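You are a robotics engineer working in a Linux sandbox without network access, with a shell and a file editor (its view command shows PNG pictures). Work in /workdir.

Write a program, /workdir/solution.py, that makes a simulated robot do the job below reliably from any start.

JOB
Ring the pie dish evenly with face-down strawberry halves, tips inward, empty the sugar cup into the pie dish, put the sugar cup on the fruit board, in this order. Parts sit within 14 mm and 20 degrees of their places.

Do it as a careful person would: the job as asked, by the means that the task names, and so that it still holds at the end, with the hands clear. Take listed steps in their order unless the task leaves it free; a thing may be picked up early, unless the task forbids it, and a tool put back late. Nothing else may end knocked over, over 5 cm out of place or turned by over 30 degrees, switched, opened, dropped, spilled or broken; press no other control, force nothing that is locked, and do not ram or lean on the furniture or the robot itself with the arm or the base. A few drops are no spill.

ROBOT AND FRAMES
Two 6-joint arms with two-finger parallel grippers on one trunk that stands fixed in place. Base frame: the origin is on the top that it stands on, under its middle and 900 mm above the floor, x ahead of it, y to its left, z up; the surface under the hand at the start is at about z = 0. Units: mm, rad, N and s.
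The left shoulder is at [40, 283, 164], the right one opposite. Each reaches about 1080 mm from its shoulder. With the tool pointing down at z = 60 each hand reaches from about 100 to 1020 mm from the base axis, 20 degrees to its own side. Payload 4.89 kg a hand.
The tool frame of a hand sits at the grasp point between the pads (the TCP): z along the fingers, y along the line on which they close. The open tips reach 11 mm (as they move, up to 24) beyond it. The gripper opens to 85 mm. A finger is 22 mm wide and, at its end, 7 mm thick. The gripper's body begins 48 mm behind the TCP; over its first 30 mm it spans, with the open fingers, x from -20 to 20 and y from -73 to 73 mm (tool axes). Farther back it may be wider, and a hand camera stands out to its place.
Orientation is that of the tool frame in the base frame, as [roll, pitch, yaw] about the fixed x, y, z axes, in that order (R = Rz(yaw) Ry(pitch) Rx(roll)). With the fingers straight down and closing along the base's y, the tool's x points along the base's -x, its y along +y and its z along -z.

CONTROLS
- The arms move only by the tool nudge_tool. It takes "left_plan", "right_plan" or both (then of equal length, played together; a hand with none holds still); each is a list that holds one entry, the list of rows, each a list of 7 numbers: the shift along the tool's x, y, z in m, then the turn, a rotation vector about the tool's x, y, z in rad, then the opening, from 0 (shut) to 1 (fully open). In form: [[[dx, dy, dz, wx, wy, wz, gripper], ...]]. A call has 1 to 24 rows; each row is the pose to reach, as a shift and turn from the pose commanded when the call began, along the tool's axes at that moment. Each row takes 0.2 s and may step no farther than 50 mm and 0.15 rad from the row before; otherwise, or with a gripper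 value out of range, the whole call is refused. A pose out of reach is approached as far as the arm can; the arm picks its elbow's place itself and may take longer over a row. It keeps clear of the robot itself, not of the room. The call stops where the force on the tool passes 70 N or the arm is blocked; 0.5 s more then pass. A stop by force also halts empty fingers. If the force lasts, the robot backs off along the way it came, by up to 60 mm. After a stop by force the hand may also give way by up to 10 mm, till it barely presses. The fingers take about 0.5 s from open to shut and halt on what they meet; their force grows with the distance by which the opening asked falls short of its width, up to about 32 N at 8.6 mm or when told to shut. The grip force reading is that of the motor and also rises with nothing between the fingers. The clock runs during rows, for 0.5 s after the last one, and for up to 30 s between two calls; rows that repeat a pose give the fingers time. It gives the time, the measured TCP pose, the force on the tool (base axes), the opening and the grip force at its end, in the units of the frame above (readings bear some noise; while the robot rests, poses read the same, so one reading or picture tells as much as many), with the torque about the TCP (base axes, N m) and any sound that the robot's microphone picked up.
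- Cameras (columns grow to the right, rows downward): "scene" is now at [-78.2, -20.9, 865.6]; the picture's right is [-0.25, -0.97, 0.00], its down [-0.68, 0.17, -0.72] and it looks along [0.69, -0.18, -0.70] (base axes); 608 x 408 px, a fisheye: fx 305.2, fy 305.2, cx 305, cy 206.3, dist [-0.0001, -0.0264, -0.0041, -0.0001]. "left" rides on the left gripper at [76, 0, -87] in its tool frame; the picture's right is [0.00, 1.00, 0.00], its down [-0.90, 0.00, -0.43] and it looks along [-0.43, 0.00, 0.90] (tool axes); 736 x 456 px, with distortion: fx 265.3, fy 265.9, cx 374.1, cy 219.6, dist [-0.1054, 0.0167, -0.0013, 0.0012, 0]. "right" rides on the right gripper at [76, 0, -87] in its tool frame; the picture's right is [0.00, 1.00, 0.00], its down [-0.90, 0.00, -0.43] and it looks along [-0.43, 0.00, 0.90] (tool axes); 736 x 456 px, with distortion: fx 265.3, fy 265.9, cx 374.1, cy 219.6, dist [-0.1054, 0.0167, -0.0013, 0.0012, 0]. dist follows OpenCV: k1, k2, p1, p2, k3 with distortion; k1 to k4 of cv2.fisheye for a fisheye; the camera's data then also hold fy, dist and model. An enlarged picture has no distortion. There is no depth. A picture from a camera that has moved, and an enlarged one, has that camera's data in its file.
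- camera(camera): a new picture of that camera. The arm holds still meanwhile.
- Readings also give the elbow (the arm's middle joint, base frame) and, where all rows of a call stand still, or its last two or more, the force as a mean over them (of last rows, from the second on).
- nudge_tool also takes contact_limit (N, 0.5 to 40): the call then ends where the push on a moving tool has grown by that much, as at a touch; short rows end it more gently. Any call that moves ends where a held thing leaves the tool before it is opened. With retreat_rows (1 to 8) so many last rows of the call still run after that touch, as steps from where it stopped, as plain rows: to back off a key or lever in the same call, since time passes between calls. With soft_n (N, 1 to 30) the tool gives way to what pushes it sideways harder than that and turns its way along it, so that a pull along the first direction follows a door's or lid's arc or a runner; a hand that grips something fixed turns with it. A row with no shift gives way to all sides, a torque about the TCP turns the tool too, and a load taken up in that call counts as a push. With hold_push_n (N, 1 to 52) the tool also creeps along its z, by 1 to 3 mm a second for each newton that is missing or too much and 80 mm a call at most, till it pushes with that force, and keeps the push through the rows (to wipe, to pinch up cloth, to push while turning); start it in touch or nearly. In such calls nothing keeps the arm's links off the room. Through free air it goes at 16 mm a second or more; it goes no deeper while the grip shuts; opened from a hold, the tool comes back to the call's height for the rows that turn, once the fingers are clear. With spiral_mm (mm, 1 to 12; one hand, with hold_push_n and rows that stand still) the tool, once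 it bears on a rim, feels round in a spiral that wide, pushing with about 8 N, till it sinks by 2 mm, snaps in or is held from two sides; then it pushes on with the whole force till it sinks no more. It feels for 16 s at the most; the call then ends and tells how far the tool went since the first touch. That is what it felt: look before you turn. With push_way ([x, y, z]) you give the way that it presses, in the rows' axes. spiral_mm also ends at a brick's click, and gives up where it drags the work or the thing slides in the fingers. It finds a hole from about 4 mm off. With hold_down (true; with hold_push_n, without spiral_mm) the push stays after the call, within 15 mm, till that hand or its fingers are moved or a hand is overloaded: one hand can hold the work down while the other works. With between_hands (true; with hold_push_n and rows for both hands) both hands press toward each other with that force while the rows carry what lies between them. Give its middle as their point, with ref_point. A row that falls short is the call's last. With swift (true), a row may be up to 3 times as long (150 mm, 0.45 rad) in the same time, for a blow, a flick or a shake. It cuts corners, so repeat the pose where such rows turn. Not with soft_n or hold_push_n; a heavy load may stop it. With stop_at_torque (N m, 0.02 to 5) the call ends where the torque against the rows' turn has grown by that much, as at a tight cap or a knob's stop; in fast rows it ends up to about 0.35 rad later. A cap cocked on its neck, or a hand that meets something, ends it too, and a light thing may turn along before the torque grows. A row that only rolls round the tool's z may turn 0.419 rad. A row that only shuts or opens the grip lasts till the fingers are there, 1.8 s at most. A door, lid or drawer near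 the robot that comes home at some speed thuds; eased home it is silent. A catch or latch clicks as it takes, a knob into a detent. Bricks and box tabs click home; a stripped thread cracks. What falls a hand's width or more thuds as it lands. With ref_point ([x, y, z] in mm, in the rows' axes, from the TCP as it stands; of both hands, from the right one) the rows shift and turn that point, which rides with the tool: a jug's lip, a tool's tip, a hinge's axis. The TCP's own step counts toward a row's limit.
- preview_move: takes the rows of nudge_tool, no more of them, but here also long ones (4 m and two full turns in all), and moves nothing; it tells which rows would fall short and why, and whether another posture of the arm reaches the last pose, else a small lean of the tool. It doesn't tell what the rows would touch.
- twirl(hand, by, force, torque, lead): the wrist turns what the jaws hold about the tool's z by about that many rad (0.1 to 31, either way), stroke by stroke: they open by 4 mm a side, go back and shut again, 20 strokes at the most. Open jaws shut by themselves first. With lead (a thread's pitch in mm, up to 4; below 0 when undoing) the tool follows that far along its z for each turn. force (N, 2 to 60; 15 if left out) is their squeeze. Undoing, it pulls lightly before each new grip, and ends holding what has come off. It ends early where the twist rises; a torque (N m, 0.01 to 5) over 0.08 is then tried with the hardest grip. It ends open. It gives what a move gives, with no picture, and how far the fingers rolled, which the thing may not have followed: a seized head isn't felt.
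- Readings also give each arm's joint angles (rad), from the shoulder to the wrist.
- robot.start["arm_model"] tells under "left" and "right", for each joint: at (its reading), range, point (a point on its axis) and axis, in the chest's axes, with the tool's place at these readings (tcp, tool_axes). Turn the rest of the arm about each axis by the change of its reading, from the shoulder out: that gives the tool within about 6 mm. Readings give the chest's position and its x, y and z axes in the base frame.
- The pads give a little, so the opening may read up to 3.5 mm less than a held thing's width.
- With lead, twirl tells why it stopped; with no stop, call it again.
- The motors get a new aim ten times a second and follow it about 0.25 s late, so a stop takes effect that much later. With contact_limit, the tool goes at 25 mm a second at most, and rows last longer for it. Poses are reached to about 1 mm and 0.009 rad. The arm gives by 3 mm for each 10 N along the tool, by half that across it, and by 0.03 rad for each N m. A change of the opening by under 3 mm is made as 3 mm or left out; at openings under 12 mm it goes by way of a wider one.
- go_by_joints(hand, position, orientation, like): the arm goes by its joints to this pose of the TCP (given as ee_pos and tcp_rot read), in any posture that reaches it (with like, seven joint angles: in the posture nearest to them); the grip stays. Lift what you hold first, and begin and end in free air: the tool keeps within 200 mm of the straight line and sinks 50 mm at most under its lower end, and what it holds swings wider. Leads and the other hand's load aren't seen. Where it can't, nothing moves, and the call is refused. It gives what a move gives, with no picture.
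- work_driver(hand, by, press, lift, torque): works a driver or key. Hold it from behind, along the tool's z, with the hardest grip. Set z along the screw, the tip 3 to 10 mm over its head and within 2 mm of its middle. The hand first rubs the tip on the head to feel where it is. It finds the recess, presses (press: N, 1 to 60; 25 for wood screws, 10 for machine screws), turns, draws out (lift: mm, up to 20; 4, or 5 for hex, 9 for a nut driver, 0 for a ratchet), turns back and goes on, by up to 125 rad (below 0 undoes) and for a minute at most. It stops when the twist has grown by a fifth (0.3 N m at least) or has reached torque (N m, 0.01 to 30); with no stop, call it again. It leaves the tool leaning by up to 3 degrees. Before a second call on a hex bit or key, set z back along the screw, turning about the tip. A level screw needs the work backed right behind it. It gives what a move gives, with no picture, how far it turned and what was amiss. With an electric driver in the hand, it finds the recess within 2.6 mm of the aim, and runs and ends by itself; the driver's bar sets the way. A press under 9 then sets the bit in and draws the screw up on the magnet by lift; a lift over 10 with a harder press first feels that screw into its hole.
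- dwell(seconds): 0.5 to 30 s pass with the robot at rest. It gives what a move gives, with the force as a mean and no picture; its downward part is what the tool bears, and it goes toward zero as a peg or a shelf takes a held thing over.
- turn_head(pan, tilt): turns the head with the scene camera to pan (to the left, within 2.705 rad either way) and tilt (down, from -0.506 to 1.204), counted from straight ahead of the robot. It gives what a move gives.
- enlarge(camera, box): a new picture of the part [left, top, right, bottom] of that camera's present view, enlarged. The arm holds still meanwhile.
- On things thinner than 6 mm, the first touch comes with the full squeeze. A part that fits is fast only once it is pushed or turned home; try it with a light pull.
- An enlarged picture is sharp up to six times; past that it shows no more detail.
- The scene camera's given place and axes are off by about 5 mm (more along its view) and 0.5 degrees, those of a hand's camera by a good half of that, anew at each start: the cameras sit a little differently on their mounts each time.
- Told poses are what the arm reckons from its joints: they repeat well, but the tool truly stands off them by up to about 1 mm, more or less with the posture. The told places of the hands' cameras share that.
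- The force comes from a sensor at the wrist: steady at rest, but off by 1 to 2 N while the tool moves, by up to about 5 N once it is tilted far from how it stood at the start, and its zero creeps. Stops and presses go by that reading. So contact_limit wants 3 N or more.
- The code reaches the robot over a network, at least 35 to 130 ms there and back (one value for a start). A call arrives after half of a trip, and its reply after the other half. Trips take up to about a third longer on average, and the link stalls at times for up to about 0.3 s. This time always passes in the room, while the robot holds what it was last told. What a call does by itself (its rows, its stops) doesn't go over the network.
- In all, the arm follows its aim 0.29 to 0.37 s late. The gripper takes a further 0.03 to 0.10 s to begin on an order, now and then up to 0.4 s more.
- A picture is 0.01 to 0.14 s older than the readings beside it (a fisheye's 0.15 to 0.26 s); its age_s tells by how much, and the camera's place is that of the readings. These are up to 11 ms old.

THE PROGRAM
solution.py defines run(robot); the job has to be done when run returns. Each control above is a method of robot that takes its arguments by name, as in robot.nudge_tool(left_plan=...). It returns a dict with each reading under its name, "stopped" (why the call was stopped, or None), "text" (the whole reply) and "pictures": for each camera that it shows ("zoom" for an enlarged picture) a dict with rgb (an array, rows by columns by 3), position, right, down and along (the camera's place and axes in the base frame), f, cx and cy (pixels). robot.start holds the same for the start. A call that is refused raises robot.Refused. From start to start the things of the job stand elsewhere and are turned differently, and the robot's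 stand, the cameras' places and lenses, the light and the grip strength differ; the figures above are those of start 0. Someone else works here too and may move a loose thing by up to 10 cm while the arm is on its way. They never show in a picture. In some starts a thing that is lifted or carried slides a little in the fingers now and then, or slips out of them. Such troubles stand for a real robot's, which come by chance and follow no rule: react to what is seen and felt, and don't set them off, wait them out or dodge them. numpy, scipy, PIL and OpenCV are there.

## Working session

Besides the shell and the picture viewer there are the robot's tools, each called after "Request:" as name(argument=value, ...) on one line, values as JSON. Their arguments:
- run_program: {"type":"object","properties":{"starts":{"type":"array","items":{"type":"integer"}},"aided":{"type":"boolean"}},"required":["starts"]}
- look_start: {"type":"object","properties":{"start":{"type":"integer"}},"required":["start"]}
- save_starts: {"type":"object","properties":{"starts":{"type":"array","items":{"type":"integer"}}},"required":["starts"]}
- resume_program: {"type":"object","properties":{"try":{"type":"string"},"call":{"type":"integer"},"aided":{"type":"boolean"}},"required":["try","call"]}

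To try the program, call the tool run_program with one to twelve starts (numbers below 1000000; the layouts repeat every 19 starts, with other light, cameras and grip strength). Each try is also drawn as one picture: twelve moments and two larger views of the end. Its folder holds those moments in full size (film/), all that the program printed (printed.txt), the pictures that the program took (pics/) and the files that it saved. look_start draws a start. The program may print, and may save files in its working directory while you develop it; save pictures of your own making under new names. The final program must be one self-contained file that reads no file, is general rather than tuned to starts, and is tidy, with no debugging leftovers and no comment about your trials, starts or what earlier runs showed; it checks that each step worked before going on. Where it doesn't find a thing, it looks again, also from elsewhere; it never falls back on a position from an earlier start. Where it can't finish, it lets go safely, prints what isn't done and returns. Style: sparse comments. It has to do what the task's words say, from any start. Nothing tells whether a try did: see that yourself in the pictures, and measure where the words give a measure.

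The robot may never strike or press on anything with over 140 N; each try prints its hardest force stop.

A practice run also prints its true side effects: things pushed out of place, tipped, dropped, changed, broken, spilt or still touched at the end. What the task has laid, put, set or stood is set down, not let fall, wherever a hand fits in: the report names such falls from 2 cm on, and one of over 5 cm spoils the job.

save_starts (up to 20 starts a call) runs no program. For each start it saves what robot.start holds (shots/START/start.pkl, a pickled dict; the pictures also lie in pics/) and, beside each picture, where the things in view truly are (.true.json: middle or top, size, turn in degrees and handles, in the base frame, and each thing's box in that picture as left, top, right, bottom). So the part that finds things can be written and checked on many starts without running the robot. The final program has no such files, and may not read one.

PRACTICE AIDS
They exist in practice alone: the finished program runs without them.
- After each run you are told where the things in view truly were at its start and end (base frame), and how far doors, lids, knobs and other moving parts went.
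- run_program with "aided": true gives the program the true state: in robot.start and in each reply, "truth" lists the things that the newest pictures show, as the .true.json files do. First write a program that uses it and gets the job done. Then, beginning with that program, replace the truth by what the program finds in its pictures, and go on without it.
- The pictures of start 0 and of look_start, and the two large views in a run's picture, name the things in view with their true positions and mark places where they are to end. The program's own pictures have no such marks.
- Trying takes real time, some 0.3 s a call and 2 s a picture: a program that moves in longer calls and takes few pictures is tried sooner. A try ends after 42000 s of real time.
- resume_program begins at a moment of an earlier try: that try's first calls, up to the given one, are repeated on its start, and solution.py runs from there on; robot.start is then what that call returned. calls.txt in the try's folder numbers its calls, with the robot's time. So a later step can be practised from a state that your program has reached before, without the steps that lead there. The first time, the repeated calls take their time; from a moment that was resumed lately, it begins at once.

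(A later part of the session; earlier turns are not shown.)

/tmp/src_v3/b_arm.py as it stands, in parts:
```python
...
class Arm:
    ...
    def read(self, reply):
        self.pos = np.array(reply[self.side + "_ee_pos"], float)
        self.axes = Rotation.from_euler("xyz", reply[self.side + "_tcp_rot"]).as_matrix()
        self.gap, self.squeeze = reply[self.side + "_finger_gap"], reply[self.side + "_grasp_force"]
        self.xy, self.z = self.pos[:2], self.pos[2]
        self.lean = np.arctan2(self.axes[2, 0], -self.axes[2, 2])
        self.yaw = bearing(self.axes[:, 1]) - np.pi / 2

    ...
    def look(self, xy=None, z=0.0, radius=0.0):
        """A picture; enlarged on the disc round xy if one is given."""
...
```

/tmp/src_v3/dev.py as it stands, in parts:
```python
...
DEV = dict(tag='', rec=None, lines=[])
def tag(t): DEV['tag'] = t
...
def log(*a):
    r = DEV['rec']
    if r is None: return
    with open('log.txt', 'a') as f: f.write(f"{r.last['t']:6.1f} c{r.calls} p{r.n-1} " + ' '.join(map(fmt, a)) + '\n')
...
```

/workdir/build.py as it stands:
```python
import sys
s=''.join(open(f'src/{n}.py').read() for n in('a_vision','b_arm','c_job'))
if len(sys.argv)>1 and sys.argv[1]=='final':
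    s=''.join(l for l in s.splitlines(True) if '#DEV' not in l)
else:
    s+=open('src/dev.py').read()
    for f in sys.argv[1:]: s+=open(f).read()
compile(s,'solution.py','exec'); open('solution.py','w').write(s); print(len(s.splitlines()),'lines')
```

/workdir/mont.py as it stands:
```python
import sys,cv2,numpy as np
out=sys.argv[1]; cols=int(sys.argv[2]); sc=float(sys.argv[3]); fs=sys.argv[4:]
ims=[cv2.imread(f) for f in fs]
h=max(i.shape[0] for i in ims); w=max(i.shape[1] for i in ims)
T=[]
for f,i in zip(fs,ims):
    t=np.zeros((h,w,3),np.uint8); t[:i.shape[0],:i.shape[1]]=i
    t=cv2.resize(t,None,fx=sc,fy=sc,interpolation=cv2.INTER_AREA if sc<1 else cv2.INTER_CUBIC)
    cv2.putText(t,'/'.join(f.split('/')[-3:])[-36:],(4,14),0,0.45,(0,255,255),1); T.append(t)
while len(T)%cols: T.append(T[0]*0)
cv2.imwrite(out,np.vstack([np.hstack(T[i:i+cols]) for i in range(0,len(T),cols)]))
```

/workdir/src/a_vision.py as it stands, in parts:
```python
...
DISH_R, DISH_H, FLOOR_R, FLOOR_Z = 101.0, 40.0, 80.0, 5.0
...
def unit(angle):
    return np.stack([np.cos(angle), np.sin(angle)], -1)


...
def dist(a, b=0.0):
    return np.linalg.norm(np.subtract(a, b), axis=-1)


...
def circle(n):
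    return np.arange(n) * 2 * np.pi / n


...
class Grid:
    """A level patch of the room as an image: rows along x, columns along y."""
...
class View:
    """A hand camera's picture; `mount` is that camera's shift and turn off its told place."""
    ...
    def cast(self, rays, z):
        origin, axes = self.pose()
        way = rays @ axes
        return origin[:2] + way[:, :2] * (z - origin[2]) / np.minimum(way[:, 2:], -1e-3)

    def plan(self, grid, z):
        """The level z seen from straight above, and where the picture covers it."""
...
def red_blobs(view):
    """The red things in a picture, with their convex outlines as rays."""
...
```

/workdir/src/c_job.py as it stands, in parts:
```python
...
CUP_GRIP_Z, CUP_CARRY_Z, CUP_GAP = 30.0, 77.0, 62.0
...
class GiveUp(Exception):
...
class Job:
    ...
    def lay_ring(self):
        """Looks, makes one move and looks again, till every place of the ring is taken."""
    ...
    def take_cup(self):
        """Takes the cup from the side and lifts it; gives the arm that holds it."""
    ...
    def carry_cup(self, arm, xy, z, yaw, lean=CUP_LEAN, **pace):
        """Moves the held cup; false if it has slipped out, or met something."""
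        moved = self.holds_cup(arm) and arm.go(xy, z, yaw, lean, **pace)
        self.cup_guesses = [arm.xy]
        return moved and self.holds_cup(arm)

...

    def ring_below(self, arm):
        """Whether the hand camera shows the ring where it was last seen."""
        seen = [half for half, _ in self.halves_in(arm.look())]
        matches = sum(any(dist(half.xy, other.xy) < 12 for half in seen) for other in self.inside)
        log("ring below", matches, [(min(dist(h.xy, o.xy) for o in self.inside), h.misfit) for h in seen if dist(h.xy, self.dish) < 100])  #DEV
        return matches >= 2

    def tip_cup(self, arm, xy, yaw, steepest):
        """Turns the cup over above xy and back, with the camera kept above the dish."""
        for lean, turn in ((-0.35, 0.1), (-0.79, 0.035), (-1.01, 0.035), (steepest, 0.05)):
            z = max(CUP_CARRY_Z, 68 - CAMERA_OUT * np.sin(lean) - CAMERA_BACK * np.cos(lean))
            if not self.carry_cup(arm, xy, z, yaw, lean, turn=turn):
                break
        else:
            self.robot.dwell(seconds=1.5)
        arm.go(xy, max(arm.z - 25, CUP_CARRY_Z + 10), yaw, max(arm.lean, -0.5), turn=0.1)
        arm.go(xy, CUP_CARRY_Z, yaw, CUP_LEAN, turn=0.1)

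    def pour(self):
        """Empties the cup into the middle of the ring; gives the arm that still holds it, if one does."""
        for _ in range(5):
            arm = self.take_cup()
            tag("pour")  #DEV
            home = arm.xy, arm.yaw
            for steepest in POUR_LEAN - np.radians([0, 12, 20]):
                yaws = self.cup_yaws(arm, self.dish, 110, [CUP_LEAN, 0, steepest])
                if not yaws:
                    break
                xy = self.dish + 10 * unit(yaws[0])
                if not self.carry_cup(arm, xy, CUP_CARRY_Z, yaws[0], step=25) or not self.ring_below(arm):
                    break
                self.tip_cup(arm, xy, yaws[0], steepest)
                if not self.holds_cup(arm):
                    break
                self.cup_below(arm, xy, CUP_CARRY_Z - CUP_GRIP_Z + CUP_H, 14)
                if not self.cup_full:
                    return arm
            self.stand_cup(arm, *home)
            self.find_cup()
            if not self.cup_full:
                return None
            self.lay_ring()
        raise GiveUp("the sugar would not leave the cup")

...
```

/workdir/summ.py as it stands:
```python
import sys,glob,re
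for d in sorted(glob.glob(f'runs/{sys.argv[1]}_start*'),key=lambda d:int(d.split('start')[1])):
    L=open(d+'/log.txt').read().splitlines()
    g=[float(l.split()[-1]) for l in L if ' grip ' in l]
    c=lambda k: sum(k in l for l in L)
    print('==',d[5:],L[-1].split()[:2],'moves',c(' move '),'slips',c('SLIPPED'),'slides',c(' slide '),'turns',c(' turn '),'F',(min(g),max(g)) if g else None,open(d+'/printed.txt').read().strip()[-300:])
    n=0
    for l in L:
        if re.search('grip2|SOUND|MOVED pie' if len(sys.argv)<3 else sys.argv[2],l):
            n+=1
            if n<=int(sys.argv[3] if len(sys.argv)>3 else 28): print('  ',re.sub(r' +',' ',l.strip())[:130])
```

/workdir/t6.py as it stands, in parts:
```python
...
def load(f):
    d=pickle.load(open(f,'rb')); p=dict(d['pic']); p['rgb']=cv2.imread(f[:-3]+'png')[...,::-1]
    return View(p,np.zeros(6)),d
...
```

```bash
cd /workdir && python3 summ.py 028 'ring below|SLIP|slide|turn |replan|not seen' 12 | cut -c1-140; ls runs/028_start105/*pour*png runs/028_start108/*pour*png | head -20 | tr '\n' ' '; python3 mont.py /tmp/m.png 2 0.9 $(ls runs/028_start105/*pour*png | head -1) $(ls runs/028_start108/*pour*png | head -1) $(ls runs/028_start106/*pour*png | head -1) $(ls runs/028_start101/*pour*png | head -1)
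```

```text
== 028_start101 ['304.8', 'c196'] moves 7 slips 0 slides 0 turns 0 F (5.9, 7.5) 
   261.1 c175 p39 ring below 2 ((4.0 3.0) (3.8 4.3) (20.3 7.0) (16.3 6.4) (14.0 2.4))
== 028_start102 ['312.3', 'c198'] moves 7 slips 0 slides 0 turns 0 F (8.3, 10.3) 
   267.3 c177 p39 ring below 3 ((5.2 4.3) (5.9 5.5) (12.0 2.7) (9.8 2.2))
== 028_start103 ['408.6', 'c248'] moves 9 slips 1 slides 3 turns 0 F (7.6, 8.4) 
   41.2 c23 p10 not seen [704.5 140. ]
   187.6 c124 p27 slide [718.1 202.7] -> [731.9 205.2] cost -4.7 gap 14.0 h 15.0
   258.6 c166 p34 SLIPPED [688.3 -43.1 71.6]
   261.1 c169 p35 slide [698.7 -64.5] -> [681.4 -74.5] cost -3.9 gap 14.0 h 15.0
   279.4 c177 p36 slide [680.5 -72.7] -> [675.7 -85.8] cost -2.8 gap 14.0 h 15.0
   364.6 c227 p49 ring below 4 ((7.2 5.6) (9.4 6.5) (10.9 2.3) (11.8 2.4))
== 028_start104 ['400.1', 'c254'] moves 10 slips 1 slides 2 turns 0 F (7.9, 8.8) 
   162.1 c107 p22 SLIPPED [709.4 -72.9 72.4]
   164.5 c110 p23 slide [695.2 -30.7] -> [662.2 -87.9] cost -3.3 gap 14.0 h 15.0
   211.1 c137 p27 slide [663.6 -5.3] -> [675.9 -39.1] cost -4.1 gap 14.0 h 15.0
   286.2 c186 p35 not seen [728. 278.9]
   357.1 c233 p49 ring below 2 ((8.0 5.7) (7.4 5.6) (19.3 6.5) (12.6 1.9) (13.7 2.2))
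== 028_start105 ['404.1', 'c277'] moves 8 slips 0 slides 0 turns 0 F (9.4, 12.8) Not done from this step on: empty the sugar cup into the di
   86.1 c49 p16 not seen [705.2 36.3]
   270.0 c183 p42 ring below 0 ((18.4 7.5) (14.8 3.0) (14.4 2.4))
   299.7 c204 p49 ring below 1 ((18.3 7.8) (12.0 3.2) (10.8 2.7))
   329.6 c225 p56 ring below 0 ((14.6 2.9) (14.3 2.4))
   359.4 c246 p63 ring below 1 ((18.4 7.7) (11.6 3.0) (14.3 2.5))
   389.2 c267 p70 ring below 0 ((18.6 7.4) (14.7 2.9) (14.1 2.5))
== 028_start106 ['311.9', 'c198'] moves 7 slips 0 slides 0 turns 0 F (7.7, 8.6) 
   267.3 c177 p39 ring below 4 ((5.1 3.3) (6.3 5.1) (20.0 7.7) (11.2 1.8) (10.4 2.0))
== 028_start107 ['346.9', 'c207'] moves 8 slips 0 slides 0 turns 0 F (8.6, 12.6) 
   43.3 c23 p10 not seen [698.6 147.2]
   300.5 c186 p42 ring below 2 ((8.0 5.9) (6.9 5.2) (20.6 6.5) (18.4 6.4) (13.7 2.2))
== 028_start108 ['405.2', 'c272'] moves 7 slips 0 slides 0 turns 0 F (11.3, 13.3) Not done from this step on: empty the sugar cup into the d
   268.2 c178 p39 ring below 1 ((6.0 5.8) (20.6 7.4) (19.4 6.7) (13.6 2.1))
   300.1 c199 p46 ring below 1 ((20.2 8.1) (19.9 6.8) (10.1 2.6))
   329.4 c220 p53 ring below 1 ((19.9 8.0) (20.4 7.0) (9.9 2.5))
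   358.6 c241 p60 ring below 1 ((20.2 8.1) (20.4 7.1) (10.2 2.7))
   390.3 c262 p67 ring below 0 ((19.5 7.6) (20.1 6.7) (13.5 2.4))
runs/028_start105/p042_pour.png runs/028_start105/p049_pour.png runs/028_start105/p056_pour.png runs/028_start105/p063_pour.png runs/028_start105/p070_pour.png runs/028_start108/p039_pour.png runs/028_start108/p046_pour.png runs/028_start108/p053_pour.png runs/028_start108/p060_pour.png runs/028_start108/p067_pour.png 
```

View /tmp/m.png

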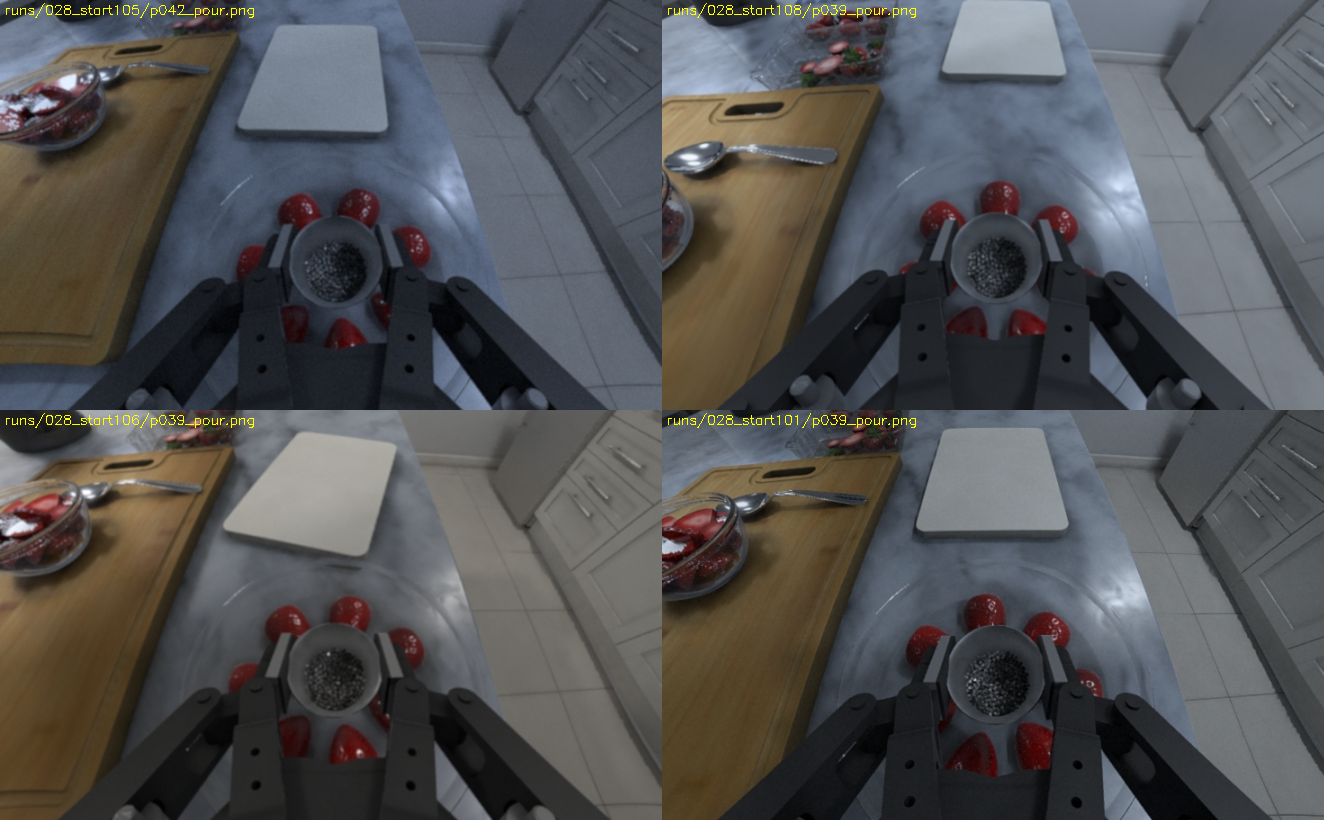

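```bash
cd /workdir && python3 - <<'E'
p='src/c_job.py'; s=open(p).read()
a=s.index("    def ring_below(self"); b=s.index("    def tip_cup(self")
s=s[:a]+'''    def ring_below(self, arm):
        """Whether the ring is where it was last seen, by the parts of it that show past the cup."""
        view = arm.look()
        parts = [view.cast(blob.rays, FLOOR_Z + 8) for blob in red_blobs(view)]
        matches = sum(any(dist(part, half.xy).max() < 33 for part in parts) for half in self.inside)
        log("ring below", matches)  #DEV
        return matches >= 3

'''+s[b:]
s=s.replace('''        for _ in range(5):
            arm = self.take_cup()
            tag("pour")  #DEV
''','''        confirmed = False
        for _ in range(5):
            arm = self.take_cup()
            tag("pour")  #DEV
''')
s=s.replace('''                if not self.carry_cup(arm, xy, CUP_CARRY_Z, yaws[0], step=25) or not self.ring_below(arm):
''','''                if not self.carry_cup(arm, xy, CUP_CARRY_Z, yaws[0], step=25) or not (confirmed or self.ring_below(arm)):
''')
s=s.replace('''            self.lay_ring()
        raise GiveUp("the sugar would not leave the cup")''','''            dish = self.dish
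            self.lay_ring()
            confirmed = dist(dish, self.dish) < 10
        raise GiveUp("the sugar would not leave the cup")''')
open(p,'w').write(s)
E
python3 build.py
cat > t7.py <<'E'
import glob,pickle
exec(open('src/a_vision.py').read())
from collections import Counter
res={d:Counter() for d in (0,15,25,35,46,60,100)}
for f in sorted(glob.glob('runs/0[12]*/p*_pour.pkl')):
    d=pickle.load(open(f,'rb'))
    if d['zoom'] or not d['truth']: continue
    k=int(f.split('/p')[1][:3]); prev=[g for g in sorted(glob.glob(f.split('/p')[0]+'/p*_dish.pkl')) if int(g.split('/p')[1][:3])<k][-1]
    H=np.array([t['centre'][:2] for t in pickle.load(open(prev,'rb'))['truth'] if t['name']=='strawberry half'])
    p=dict(d['pic']); p['rgb']=cv2.imread(f[:-3]+'png')[...,::-1]; v=View(p,np.zeros(6))
    parts=[v.cast(b.rays,13) for b in red_blobs(v)]
    for s in res:
        for w in unit(circle(12 if s else 1)): res[s][int(sum(any(dist(q,h+s*w).max()<33 for q in parts) for h in H))]+=1
for s in res: print(s,sorted(res[s].items()))
E
python3 t7.py; awk '$1>275 && $1<300' runs/028_start104/log.txt | grep -v "z 5.0" | cut -c1-130
```

```text
1287 lines
0 [(5, 1), (6, 5), (7, 29)]
15 [(0, 8), (1, 16), (2, 45), (3, 75), (4, 85), (5, 78), (6, 55), (7, 58)]
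25 [(0, 15), (1, 49), (2, 102), (3, 142), (4, 73), (5, 31), (6, 7), (7, 1)]
35 [(0, 13), (1, 69), (2, 100), (3, 140), (4, 84), (5, 10), (6, 4)]
46 [(0, 12), (1, 56), (2, 197), (3, 128), (4, 27)]
60 [(0, 16), (1, 133), (2, 200), (3, 68), (4, 3)]
100 [(0, 51), (1, 210), (2, 141), (3, 18)]
 276.8 c178 p33 laid 0.3 8.7
 282.3 c183 p34 dish 1.6
 282.3 c183 p34    ? pie dish [668.2 -72.2] err [0.2 0.8]
 282.3 c183 p34 move left [728.  278.9] -> [ 712.4 -101.5] flip 0 
 286.2 c186 p35 not seen [728.  278.9]
 290.1 c189 p36 dish 1.7
 290.1 c189 p36    ? pie dish [668.3 -72.1] err [0.3 0.9]
 292.8 c191 p37 board 0.855
 292.8 c191 p37    ? fruit board [661.7 206.6] err [-0.3  0.6]
 292.8 c191 p37    ? strawberry half [672.2 279.6] err [0.2 0.6] -0.176  tilt 0 z 12.0 fit 0.292
 292.8 c191 p37 move left [672.2 279.6] -> [ 712.5 -101.3] flip 0 
 296.5 c194 p38    ? strawberry half [672.9 279.7] err [0.9 0.7] 0.234  tilt 0 z 12.0 fit 0.26
```

```bash
cd /workdir && sed -i 's/        return matches >= 3$/        return matches >= len(self.inside) - 2/' src/c_job.py && sed -i "s/^SEED = 0; KINDS = .*/SEED = 1; KINDS = ['rim', 'dish', 'dish', 'edge', 'any']/" drop.py && python3 build.py drop.py
```

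```text
1318 lines
```

Request:
run_program(starts=[109,110,111,112,113,114], aided=true)

```text
start 109: the program ran to its end; ended at 799 s after 521 calls; force stops 0; side effects: none; picture: runs/029_start109/film.png
truly, at the start (base frame, mm): pie dish middle [655.0, -242.0, 20.0], turned -89.0 degrees; strawberry half middle [666.0, 18.0, 21.0], turned 88.0 degrees; strawberry half middle [698.0, 71.0, 21.0], turned -121.0 degrees; strawberry half middle [705.0, 134.0, 21.0], turned 65.0 degrees; strawberry half middle [727.0, 196.0, 21.0], turned 46.0 degrees; strawberry half middle [612.0, 68.0, 21.0], turned -81.0 degrees; strawberry half middle [621.0, 134.0, 21.0], turned 56.0 degrees; strawberry half middle [653.0, 188.0, 21.0], turned -82.0 degrees; sugar cup middle [551.0, -416.0, 17.0], turned -169.0 degrees; fruit board middle [664.0, 117.0, 6.0], turned 71.0 degrees; strawberry slice middle [394.0, -84.0, 60.0], turned 86.0 degrees; strawberry slice middle [385.0, -98.0, 70.0], turned -155.0 degrees; strawberry top middle [459.0, 181.0, 21.0], turned -116.0 degrees; tablespoon middle [405.0, 4.0, 28.0], turned -178.0 degrees; strawberry slice middle [365.0, -59.0, 51.0], turned -86.0 degrees; strawberry slice middle [357.0, -68.0, 56.0], turned 110.0 degrees
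truly, at the end (base frame, mm): pie dish middle [655.0, -242.0, 20.0], turned -89.0 degrees; strawberry half middle [706.0, -237.0, 14.0], turned 96.0 degrees; strawberry half middle [679.0, 33.0, 34.0], turned -38.0 degrees; strawberry half middle [683.0, -198.0, 14.0], turned 148.0 degrees; strawberry half middle [646.0, -295.0, 14.0], turned -5.0 degrees; strawberry half middle [610.0, -270.0, 14.0], turned -58.0 degrees; strawberry half middle [691.0, -279.0, 14.0], turned 46.0 degrees; strawberry half middle [605.0, -223.0, 14.0], turned -108.0 degrees; sugar cup middle [551.0, -416.0, 17.0], turned -169.0 degrees; fruit board middle [664.0, 117.0, 6.0], turned 71.0 degrees; scraps tub lid middle [649.0, 600.0, 135.0], turned to -0.0 degrees (shut 0.0, open 108.0); sugar dish middle [435.0, -485.0, 23.0], turned -90.0 degrees; kitchen scale tare button middle [564.0, -615.0, 19.0], slid to -0.0 (shut 0.0, open 2.0); strawberry middle [442.0, 353.0, 14.0], turned -71.0 degrees; scraps tub middle [650.0, 600.0, 64.0], turned -90.0 degrees; tea towel middle [345.0, 602.0, 3.0], its own corners [[178.0, 716.0, 1.0], [180.0, 711.0, 3.0], [187.0, 712.0, 4.0], [192.0, 712.0, 6.0]], 27% lying open
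truly, parts that move: clamshell lid turns from 0 (shut) to 180 (open) degrees: 180 at the start, 180 to 180 on the way, 180 at the end; scraps tub lid turns from 0 (shut) to 108 (open) degrees: -0 at the start, -0 to -0 on the way, -0 at the end; kitchen scale tare button slides from 0 (shut) to 2 (open) mm: -0 at the start, -0 to -0 on the way, -0 at the end
Not done from this step on: ring (a strawberry half is missing)

start 110: the program ran to its end; ended at 879 s after 529 calls; force stops 0; side effects: none; picture: runs/029_start110/film.png
truly, at the start (base frame, mm): pie dish middle [643.0, -218.0, 20.0], turned -95.0 degrees; strawberry half middle [733.0, -26.0, 21.0], turned 117.0 degrees; strawberry half middle [735.0, 36.0, 21.0], turned -92.0 degrees; strawberry half middle [711.0, 94.0, 21.0], turned 94.0 degrees; strawberry half middle [700.0, 160.0, 21.0], turned 75.0 degrees; strawberry half middle [662.0, -8.0, 21.0], turned -52.0 degrees; strawberry half middle [637.0, 53.0, 21.0], turned 85.0 degrees; strawberry half middle [639.0, 116.0, 21.0], turned -53.0 degrees; sugar cup middle [684.0, -388.0, 17.0], turned -163.0 degrees; fruit board middle [684.0, 60.0, 6.0], turned 100.0 degrees; strawberry top middle [459.0, 181.0, 21.0], turned -116.0 degrees; strawberry top middle [484.0, 181.0, 13.0], turned -98.0 degrees; strawberry top middle [446.0, 209.0, 10.0], turned -96.0 degrees; strawberry top middle [473.0, 237.0, 10.0], turned -101.0 degrees; strawberry top middle [421.0, 179.0, 11.0], turned -111.0 degrees; clamshell lid middle [415.0, 196.0, 13.0], turned to 180.0 degrees (shut 0.0, open 180.0)
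truly, at the end (base frame, mm): pie dish middle [643.0, -218.0, 20.0], turned -95.0 degrees; strawberry half middle [678.0, -258.0, 14.0], turned 43.0 degrees; strawberry half middle [595.0, -200.0, 14.0], turned -108.0 degrees; strawberry half middle [693.0, -216.0, 14.0], turned 94.0 degrees; strawberry half middle [671.0, -175.0, 14.0], turned 146.0 degrees; strawberry half middle [635.0, -271.0, 14.0], turned -9.0 degrees; strawberry half middle [627.0, -167.0, 14.0], turned -160.0 degrees; strawberry half middle [596.0, -245.0, 14.0], turned -58.0 degrees; sugar cup middle [684.0, -388.0, 17.0], turned -163.0 degrees; fruit board middle [683.0, 61.0, 6.0], turned 100.0 degrees; scraps tub lid middle [649.0, 600.0, 135.0], turned to -0.0 degrees (shut 0.0, open 108.0); sugar dish middle [435.0, -485.0, 23.0], turned -90.0 degrees; kitchen scale tare button middle [564.0, -615.0, 19.0], slid to -0.0 (shut 0.0, open 2.0); scraps tub middle [650.0, 600.0, 64.0], turned -90.0 degrees; strawberry middle [442.0, 353.0, 14.0], turned -71.0 degrees; tea towel middle [345.0, 602.0, 3.0], its own corners [[178.0, 716.0, 1.0], [180.0, 711.0, 3.0], [187.0, 712.0, 4.0], [192.0, 712.0, 6.0]], 27% lying open
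truly, parts that move: clamshell lid turns from 0 (shut) to 180 (open) degrees: 180 at the start, 180 to 180 on the way, 180 at the end; scraps tub lid turns from 0 (shut) to 108 (open) degrees: -0 at the start, -0 to -0 on the way, -0 at the end; kitchen scale tare button slides from 0 (shut) to 2 (open) mm: -0 at the start, -0 to -0 on the way, -0 at the end

start 111: the program ran to its end; ended at 720 s after 431 calls; force stops 0; side effects: none; picture: runs/029_start111/film.png
truly, at the start (base frame, mm): pie dish middle [668.0, -215.0, 20.0], turned -165.0 degrees; strawberry half middle [605.0, 192.0, 21.0], turned -72.0 degrees; strawberry half middle [592.0, 132.0, 21.0], turned 79.0 degrees; strawberry half middle [607.0, 70.0, 21.0], turned -96.0 degrees; strawberry half middle [607.0, 3.0, 21.0], turned -115.0 degrees; strawberry half middle [672.0, 163.0, 21.0], turned 119.0 degrees; strawberry half middle [686.0, 98.0, 21.0], turned -104.0 degrees; strawberry half middle [674.0, 37.0, 21.0], turned 117.0 degrees; sugar cup middle [688.0, -430.0, 17.0], turned -7.0 degrees; fruit board middle [640.0, 100.0, 6.0], turned -89.0 degrees; kitchen scale middle [650.0, -560.0, 9.0], turned -90.0 degrees; kitchen scale tare button middle [564.0, -615.0, 19.0], slid to -0.0 (shut 0.0, open 2.0); strawberry top middle [459.0, 181.0, 21.0], turned -116.0 degrees; strawberry top middle [484.0, 181.0, 13.0], turned -98.0 degrees; sugar dish middle [435.0, -485.0, 23.0], turned -90.0 degrees; strawberry top middle [446.0, 209.0, 10.0], turned -96.0 degrees
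truly, at the end (base frame, mm): pie dish middle [668.0, -215.0, 20.0], turned -165.0 degrees; strawberry half middle [615.0, -202.0, 14.0], turned -105.0 degrees; strawberry half middle [708.0, -248.0, 14.0], turned 52.0 degrees; strawberry half middle [625.0, -248.0, 14.0], turned -52.0 degrees; strawberry half middle [665.0, -268.0, 14.0], turned 0.0 degrees; strawberry half middle [719.0, -204.0, 14.0], turned 103.0 degrees; strawberry half middle [691.0, -168.0, 14.0], turned 154.0 degrees; strawberry half middle [645.0, -167.0, 14.0], turned -155.0 degrees; sugar cup middle [688.0, -430.0, 17.0], turned -7.0 degrees; fruit board middle [640.0, 100.0, 6.0], turned -89.0 degrees; scraps tub lid middle [649.0, 600.0, 135.0], turned to -0.0 degrees (shut 0.0, open 108.0); sugar dish middle [435.0, -485.0, 23.0], turned -90.0 degrees; scraps tub middle [650.0, 600.0, 64.0], turned -90.0 degrees; kitchen scale tare button middle [564.0, -615.0, 19.0], slid to -0.0 (shut 0.0, open 2.0); strawberry middle [442.0, 353.0, 14.0], turned -71.0 degrees; tea towel middle [345.0, 602.0, 3.0], its own corners [[178.0, 716.0, 1.0], [180.0, 711.0, 3.0], [187.0, 712.0, 4.0], [192.0, 712.0, 6.0]], 27% lying open
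truly, parts that move: kitchen scale tare button slides from 0 (shut) to 2 (open) mm: -0 at the start, -0 to -0 on the way, -0 at the end; clamshell lid turns from 0 (shut) to 180 (open) degrees: 180 at the start, 180 to 180 on the way, 180 at the end; scraps tub lid turns from 0 (shut) to 108 (open) degrees: -0 at the start, -0 to -0 on the way, -0 at the end

start 112: the program ran to its end; ended at 999 s after 662 calls; force stops 0; side effects: none; picture: runs/029_start112/film.png
truly, at the start (base frame, mm): pie dish middle [633.0, -82.0, 20.0], turned -90.0 degrees; strawberry half middle [725.0, 102.0, 21.0], turned 116.0 degrees; strawberry half middle [729.0, 163.0, 21.0], turned -93.0 degrees; strawberry half middle [706.0, 222.0, 21.0], turned 93.0 degrees; strawberry half middle [696.0, 288.0, 21.0], turned 74.0 degrees; strawberry half middle [654.0, 121.0, 21.0], turned -53.0 degrees; strawberry half middle [631.0, 183.0, 21.0], turned 84.0 degrees; strawberry half middle [634.0, 245.0, 21.0], turned -54.0 degrees; sugar cup middle [673.0, -238.0, 17.0], turned -77.0 degrees; fruit board middle [678.0, 188.0, 6.0], turned 99.0 degrees; strawberry top middle [484.0, 331.0, 13.0], turned -98.0 degrees; strawberry top middle [459.0, 331.0, 21.0], turned -116.0 degrees; strawberry top middle [473.0, 387.0, 10.0], turned -101.0 degrees; strawberry top middle [446.0, 359.0, 10.0], turned -96.0 degrees; strawberry top middle [421.0, 329.0, 11.0], turned -111.0 degrees; clamshell lid middle [415.0, 346.0, 13.0], turned to 180.0 degrees (shut 0.0, open 180.0)
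truly, at the end (base frame, mm): pie dish middle [633.0, -82.0, 20.0], turned -90.0 degrees; strawberry half middle [627.0, -29.0, 14.0], turned -173.0 degrees; strawberry half middle [613.0, -131.0, 14.0], turned -20.0 degrees; strawberry half middle [671.0, -46.0, 14.0], turned 134.0 degrees; strawberry half middle [661.0, -128.0, 14.0], turned 30.0 degrees; strawberry half middle [588.0, -52.0, 14.0], turned -124.0 degrees; strawberry half middle [685.0, -89.0, 14.0], turned 83.0 degrees; strawberry half middle [580.0, -97.0, 14.0], turned -66.0 degrees; sugar cup middle [673.0, -238.0, 17.0], turned -77.0 degrees; fruit board middle [677.0, 190.0, 6.0], turned 99.0 degrees; strawberry middle [442.0, 503.0, 14.0], turned -71.0 degrees; strawberry middle [448.0, 456.0, 15.0], turned 76.0 degrees; strawberry clamshell middle [395.0, 471.0, 19.0], turned -81.0 degrees; strawberry middle [404.0, 450.0, 15.0], turned -106.0 degrees; kitchen scale tare button middle [564.0, -465.0, 19.0], slid to -0.0 (shut 0.0, open 2.0); strawberry middle [348.0, 444.0, 15.0], turned -95.0 degrees
truly, parts that move: clamshell lid turns from 0 (shut) to 180 (open) degrees: 180 at the start, 180 to 180 on the way, 180 at the end; kitchen scale tare button slides from 0 (shut) to 2 (open) mm: -0 at the start, -0 to -0 on the way, -0 at the end

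start 113: the program ran to its end; ended at 451 s after 292 calls; force stops 0; side effects: none; picture: runs/029_start113/film.png
truly, at the start (base frame, mm): pie dish middle [649.0, -102.0, 20.0], turned 85.0 degrees; strawberry half middle [681.0, 119.0, 21.0], turned 100.0 degrees; strawberry half middle [701.0, 177.0, 21.0], turned -109.0 degrees; strawberry half middle [696.0, 241.0, 21.0], turned 76.0 degrees; strawberry half middle [705.0, 306.0, 21.0], turned 57.0 degrees; strawberry half middle [618.0, 158.0, 21.0], turned -69.0 degrees; strawberry half middle [613.0, 224.0, 21.0], turned 68.0 degrees; strawberry half middle [634.0, 283.0, 21.0], turned -71.0 degrees; sugar cup middle [675.0, -351.0, 17.0], turned 83.0 degrees; fruit board middle [659.0, 216.0, 6.0], turned 83.0 degrees; strawberry top middle [459.0, 231.0, 21.0], turned -116.0 degrees; strawberry top middle [473.0, 287.0, 10.0], turned -101.0 degrees; strawberry top middle [484.0, 231.0, 13.0], turned -98.0 degrees; strawberry middle [448.0, 356.0, 15.0], turned 76.0 degrees; strawberry top middle [446.0, 259.0, 10.0], turned -96.0 degrees; strawberry top middle [413.0, 280.0, 11.0], turned -90.0 degrees
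truly, at the end (base frame, mm): pie dish middle [649.0, -102.0, 20.0], turned 85.0 degrees; strawberry half middle [693.0, -74.0, 14.0], turned 124.0 degrees; strawberry half middle [611.0, -65.0, 14.0], turned -134.0 degrees; strawberry half middle [654.0, -48.0, 14.0], turned 176.0 degrees; strawberry half middle [667.0, -153.0, 14.0], turned 20.0 degrees; strawberry half middle [595.0, -109.0, 14.0], turned -78.0 degrees; strawberry half middle [700.0, -119.0, 14.0], turned 74.0 degrees; strawberry half middle [623.0, -147.0, 14.0], turned -29.0 degrees; sugar cup middle [675.0, -351.0, 17.0], turned 83.0 degrees; fruit board middle [659.0, 216.0, 6.0], turned 83.0 degrees; scraps tub lid middle [649.0, 650.0, 135.0], turned to -0.0 degrees (shut 0.0, open 108.0); sugar dish middle [435.0, -435.0, 23.0], turned -90.0 degrees; strawberry middle [442.0, 403.0, 14.0], turned -71.0 degrees; kitchen scale tare button middle [564.0, -565.0, 19.0], slid to -0.0 (shut 0.0, open 2.0); strawberry middle [390.0, 395.0, 14.0], turned -74.0 degrees; strawberry clamshell middle [395.0, 371.0, 19.0], turned -81.0 degrees
truly, parts that move: clamshell lid turns from 0 (shut) to 180 (open) degrees: 180 at the start, 180 to 180 on the way, 180 at the end; scraps tub lid turns from 0 (shut) to 108 (open) degrees: -0 at the start, -0 to -0 on the way, -0 at the end; kitchen scale tare button slides from 0 (shut) to 2 (open) mm: -0 at the start, -0 to -0 on the way, -0 at the end

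start 114: the program ran to its end; ended at 553 s after 360 calls; force stops 0; side effects: none; picture: runs/029_start114/film.png
truly, at the start (base frame, mm): pie dish middle [614.0, -110.0, 20.0], turned -84.0 degrees; strawberry half middle [631.0, 95.0, 21.0], turned 94.0 degrees; strawberry half middle [658.0, 150.0, 21.0], turned -115.0 degrees; strawberry half middle [659.0, 214.0, 21.0], turned 70.0 degrees; strawberry half middle [675.0, 278.0, 21.0], turned 51.0 degrees; strawberry half middle [572.0, 139.0, 21.0], turned -75.0 degrees; strawberry half middle [575.0, 206.0, 21.0], turned 62.0 degrees; strawberry half middle [602.0, 262.0, 21.0], turned -77.0 degrees; sugar cup middle [634.0, -304.0, 17.0], turned -21.0 degrees; fruit board middle [620.0, 193.0, 6.0], turned 77.0 degrees; strawberry slice middle [335.0, 2.0, 70.0], turned -155.0 degrees; strawberry slice middle [333.0, -23.0, 54.0], turned -47.0 degrees; strawberry slice middle [344.0, 16.0, 60.0], turned 86.0 degrees; strawberry top middle [409.0, 281.0, 21.0], turned -116.0 degrees; strawberry slice middle [343.0, -6.0, 48.0], turned -38.0 degrees; strawberry slice middle [316.0, -28.0, 55.0], turned -32.0 degrees
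truly, at the end (base frame, mm): pie dish middle [614.0, -110.0, 20.0], turned -84.0 degrees; strawberry half middle [647.0, -69.0, 14.0], turned 142.0 degrees; strawberry half middle [568.0, -87.0, 14.0], turned -117.0 degrees; strawberry half middle [669.0, -111.0, 14.0], turned 88.0 degrees; strawberry half middle [603.0, -162.0, 14.0], turned -12.0 degrees; strawberry half middle [603.0, -59.0, 14.0], turned -167.0 degrees; strawberry half middle [648.0, -152.0, 14.0], turned 40.0 degrees; strawberry half middle [563.0, -132.0, 14.0], turned -60.0 degrees; sugar cup middle [634.0, -304.0, 17.0], turned -21.0 degrees; fruit board middle [620.0, 193.0, 6.0], turned 77.0 degrees; scraps tub lid middle [599.0, 700.0, 135.0], turned to -0.0 degrees (shut 0.0, open 108.0); kitchen scale tare button middle [514.0, -515.0, 19.0], slid to -0.0 (shut 0.0, open 2.0); strawberry middle [392.0, 453.0, 14.0], turned -71.0 degrees; strawberry middle [398.0, 406.0, 15.0], turned 76.0 degrees; strawberry middle [340.0, 445.0, 14.0], turned -74.0 degrees; strawberry clamshell middle [345.0, 421.0, 19.0], turned -81.0 degrees
truly, parts that move: kitchen scale tare button slides from 0 (shut) to 2 (open) mm: -0 at the start, -0 to -0 on the way, -0 at the end; scraps tub lid turns from 0 (shut) to 108 (open) degrees: -0 at the start, -0 to -0 on the way, -0 at the end; clamshell lid turns from 0 (shut) to 180 (open) degrees: 180 at the start, 180 to 180 on the way, 180 at the end
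```

```bash
cd /workdir && python3 summ.py 029 'XXX' 0; for s in 109 112; do echo "== $s"; grep -E 'grip2|DROP|SLIP|SOUND|slide|turn|MOVED pie|DONE|replan|not seen|TILTED| move .*up' runs/029_start$s/log.txt | sed -E 's/ +/ /g' | cut -c1-110 | head -48; done
```

```text
== 029_start109 ['780.1', 'c506'] moves 12 slips 3 slides 7 turns 2 F (8.8, 12.3) Not done from this step on: ring (a strawberry half is missing)
== 029_start110 ['873.8', 'c528'] moves 12 slips 3 slides 16 turns 2 F (8.9, 12.2) 
== 029_start111 ['713.2', 'c429'] moves 13 slips 2 slides 14 turns 2 F (8.3, 10.7) 
== 029_start112 ['994.5', 'c661'] moves 19 slips 6 slides 14 turns 3 F (6.7, 9.4) 
== 029_start113 ['446.5', 'c291'] moves 12 slips 4 slides 4 turns 0 F (9.0, 12.1) 
== 029_start114 ['548.6', 'c359'] moves 15 slips 3 slides 4 turns 2 F (5.7, 9.2) 
== 109
 102.2 c58 p16 DROP dish [ 639.6 -167.1] d 76.0
 102.2 c58 p16 SLIPPED [ 632.5 -195.7 72.5]
 104.7 c61 p16 TILTED (595.0 -102.0 7.0) 169 -119.0
 147.1 c89 p24 not seen [612.5 69.4]
 269.9 c169 p38 DROP any [ 643.5 -153.9] d 88.4
 269.9 c169 p38 SLIPPED [ 633.9 -189. 70.9]
 272.4 c172 p38 TILTED (579.0 -100.0 7.0) 169 169.0
 272.4 c172 p38 TILTED (631.0 -122.0 7.0) 169 -58.0
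 280.6 c178 p42 move left [579.6 -99.5] -> [652.8 33.1] flip 0 up
 303.9 c190 p43 TILTED (654.0 34.0 54.0) 169 -30.0
 314.8 c198 p44 TILTED (654.0 34.0 19.0) 169 -29.0
 325.1 c204 p48 turn left [653.2 34.7]
 345.7 c213 p49 turned 0.6 12.1
 382.1 c236 p54 DROP edge [656.5 -10. ] d 232.7
 382.1 c236 p54 SLIPPED [654.4 -68. 71.5]
 385.3 c239 p54 TILTED (654.0 19.0 34.0) 90 -30.0
 394.7 c245 p58 slide [655.1 26.4] -> [664.1 26.4] cost -4.8 gap 50 h 3.5 up
 416.2 c254 p58 TILTED (659.0 18.0 34.0) 90 -38.0
 423.6 c260 p62 slide [664.1 18.4] -> [671.9 22.9] cost -4.8 gap 14.0 h 15.0 
 437.6 c267 p62 TILTED (658.0 18.0 34.0) 90 -40.0
 445.1 c273 p66 slide [658.8 19.6] -> [663.3 27.4] cost -4.8 gap 14.0 h 15.0 
 475.1 c296 p75 slide [ 631.2 -121.2] -> [674.1 -85.2] cost -3.6 gap 52 h 3.5 up
 493.3 c304 p75 TILTED (675.0 -86.0 7.0) 169 -57.0
 501.3 c310 p79 move right [675.6 -84.9] -> [604.3 57.1] flip 0 up
 515.9 c320 p80 TILTED (604.0 58.0 55.0) 169 0
 527.4 c328 p81 TILTED (605.0 58.0 19.0) 169 0
 555.5 c347 p91 turn left [605.4 58.5]
 577.5 c356 p92 turned 1.6 10.4
 582.7 c360 p92 TILTED (668.0 20.0 34.0) 90 -47.0
 637.0 c398 p105 slide [673.9 21.6] -> [682.9 21.6] cost -4.8 gap 14.0 h 15.0 
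 653.4 c406 p105 TILTED (670.0 21.0 34.0) 90 -51.0
 685.4 c432 p119 slide [675.5 22.5] -> [680. 30.2] cost -4.8 gap 14.0 h 15.0 
 700.6 c439 p119 TILTED (679.0 31.0 34.0) 90 -35.0
 765.0 c497 p149 slide [685.1 26.8] -> [692.9 31.3] cost -4.8 gap 14.0 h 15.0 
 776.9 c504 p149 TILTED (679.0 33.0 34.0) 90 -38.0
== 112
 40.4 c23 p10 not seen [722.5 104.5]
 91.9 c60 p16 DROP dish [628. -29.1] d 53.1
 91.9 c60 p16 SLIPPED [620.9 -86.1 72.4]
 94.3 c63 p16 TILTED (660.0 -75.0 12.0) 169 -174.0
 94.3 c63 p17 move left [660.3 -75.4] -> [641.3 92.3] flip 0 up
 108.1 c74 p18 TILTED (641.0 92.0 54.0) 168 -174.0
 118.6 c82 p19 TILTED (641.0 92.0 19.0) 169 -171.0
 168.3 c116 p26 SLIPPED [ 577.7 -101.2 71.2]
 213.9 c150 p31 DROP any [634.6 -2.9] d 80.1
 213.9 c150 p31 SLIPPED [626.8 -21. 71.4]
 216.4 c153 p31 TILTED (663.0 67.0 19.0) 169 103.0
 216.4 c153 p31 TILTED (635.0 99.0 19.0) 169 -73.0
 237.3 c167 p34 DROP dish [607.4 -10. ] d 76.4
 237.3 c167 p34 SLIPPED [576.2 -57. 71.4]
 239.9 c170 p34 TILTED (647.0 34.0 7.0) 169 124.0
 239.9 c170 p34 TILTED (672.0 74.0 19.0) 169 -152.0
 247.7 c176 p38 slide [674.3 -43.9] -> [660.3 -43.9] cost -4.7 gap 14.0 h 15.0 
 283.0 c197 p41 SLIPPED [628.2 -21.4 71.3]
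 334.8 c237 p48 slide [634.6 99.2] -> [624.6 116.5] cost -4.5 gap 45 h 3.5 up
 352.5 c245 p48 TILTED (629.0 112.0 19.0) 169 -76.0
 358.9 c251 p52 move left [628.5 112.6] -> [724.8 139.8] flip 0 up
 373.4 c262 p53 TILTED (725.0 141.0 55.0) 169 0
 384.0 c270 p54 TILTED (725.0 141.0 19.0) 169 1.0
 390.8 c276 p58 turn left [724.3 140.2]
 410.7 c285 p59 turned 0.6 9.4
 441.8 c306 p64 SLIPPED [ 611.5 -140.7 72.1]
 444.4 c309 p65 slide [ 626.4 -106. ] -> [626.4 -70. ] cost -2.5 gap 14.0 h 15.0 
 489.9 c336 p69 slide [671.5 74.6] -> [681.5 91.9] cost -4.5 gap 47 h 14.5 up
 504.6 c344 p69 TILTED (679.0 89.0 19.0) 169 -140.0
 511.3 c350 p73 move left [677.7 89.6] -> [725.3 140.3] flip 0 up
 527.4 c361 p74 TILTED (726.0 141.0 55.0) 169 0
 537.7 c369 p75 TILTED (726.0 141.0 19.0) 169 1.0
 544.2 c375 p79 turn left [725. 140.6]
 564.0 c384 p80 turned 0.7 9.4
 606.0 c414 p87 slide [646.3 34.5] -> [571.8 77.5] cost -2.9 gap 47 h 14.5 up
 621.0 c422 p87 TILTED (642.0 34.0 7.0) 169 115.0
 628.1 c428 p91 slide [641.5 35.5] -> [575.7 73.5] cost -0.1 gap 49 h 14.5 up
 642.4 c436 p91 TILTED (634.0 35.0 7.0) 169 110.0
 649.6 c442 p95 slide [634.1 35.7] -> [548.1 35.7] cost 0.15 gap 53 h 14.5 up
 668.4 c450 p95 TILTED (623.0 34.0 7.0) 169 110.0
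 676.1 c456 p99 slide [623.6 33.6] -> [542.7 63. ] cost 0.848 gap 51 h 14.5 up
 691.6 c464 p99 TILTED (618.0 33.0 7.0) 169 107.0
 699.1 c470 p103 slide [618.3 33. ] -> [546.9 59. ] cost -0.1 gap 51 h 14.5 up
 714.3 c478 p103 TILTED (612.0 33.0 7.0) 169 104.0
 721.6 c484 p107 slide [612.2 33. ] -> [576.2 75.9] cost 1.4 gap 14.0 h 15.0 up
 740.2 c492 p107 TILTED (614.0 30.0 7.0) 169 92.0
 749.2 c498 p111 slide [614.4 29.4] -> [519.9 12.7] cost 3.9 gap 52 h 3.5 up
 767.3 c506 p111 TILTED (557.0 24.0 7.0) 169 74.0
```

```bash
cd /workdir && grep -E "tilt 90|pressed" runs/029_start109/log.txt | sed -E 's/ +/ /g' | cut -c1-130 | head -24; grep -l " 90 " runs/*/log.txt | xargs grep -E "TILTED.*\) (7|8|9|10)[0-9] " | cut -d: -f1 | uniq -c; python3 - <<'E'
import glob,pickle
exec(open('/workdir/src/a_vision.py').read())
ims=[]
for f in sorted(glob.glob('/workdir/runs/029_start109/p*.pkl')):
    k=int(f.split('/p')[-1][:3])
    if k not in (56,57,58,60,61,62,104,105): continue
    d=pickle.load(open(f,'rb')); T=[t for t in d['truth'] if t['name']=='strawberry half' and 70<t['tilt']<110]
    if not T: continue
    p=dict(d['pic']); p['rgb']=cv2.imread(f[:-3]+'png')[...,::-1]; v=View(p,np.zeros(6))
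    im,_=v.plan(Grid(np.array(T[0]['centre'][:2]),55,0.4),12); im=np.uint8(im[::-1,::-1,::-1]).copy()
    cv2.putText(im,f.split('/')[-1][:-4]+str(np.round(v.told_origin-T[0]['centre']).astype(int)),(3,14),0,0.42,(0,255,255)); ims.append(im)
while len(ims)%4: ims.append(ims[0]*0)
cv2.imwrite('/tmp/m.png',np.vstack([np.hstack(ims[i:i+4]) for i in range(0,len(ims),4)]))
E
```

```text
 389.4 c241 p56 ? strawberry half [655.1 26.4] err [1.1 7.4] 75.9 UP tilt 90 z 12.0 fit 3.6
 394.7 c245 p58 ? strawberry half [655.1 26.4] err [1.1 7.4] 75.9 UP tilt 90 z 12.0 fit 3.6
 419.2 c256 p60 ? strawberry half [664.1 18.4] err [5.1 0.4] -72.3 tilt 90 z 12.0 fit 4.9
 423.6 c260 p62 ? strawberry half [664.1 18.4] err [5.1 0.4] -72.3 tilt 90 z 12.0 fit 4.9
 432.7 c263 p62 pressed 27.7
 440.9 c269 p64 ? strawberry half [658.8 19.6] err [0.8 1.6] 77.8 tilt 90 z 12.0 fit 2.7
 445.1 c273 p66 ? strawberry half [658.8 19.6] err [0.8 1.6] 77.8 tilt 90 z 12.0 fit 2.7
 451.3 c276 p66 pressed 26.9
 496.6 c306 p77 ? strawberry half [665.2 13.3] err [ 6.2 -4.7] -90.0 tilt 90 z 12.0 fit 3.2
 501.3 c310 p79 ? strawberry half [665.2 13.3] err [ 6.2 -4.7] -90.0 tilt 90 z 12.0 fit 3.2
 606.4 c378 p102 ? strawberry half [673.9 21.6] err [5.9 1.6] -77.5 tilt 90 z 12.0 fit 4.6
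 647.9 c402 p105 pressed 27.5
 685.4 c432 p119 ? strawberry half [675.5 22.5] err [5.5 1.5] -78.4 tilt 90 z 12.0 fit 4.5
 695.5 c435 p119 pressed 16.8
 765.0 c497 p149 ? strawberry half [685.1 26.8] err [ 6.1 -4.2] -93.0 tilt 90 z 12.0 fit 3.2
 771.9 c500 p149 pressed 27.1
      4 runs/020_start5/log.txt
      1 runs/027_start7/log.txt
      7 runs/029_start109/log.txt
```

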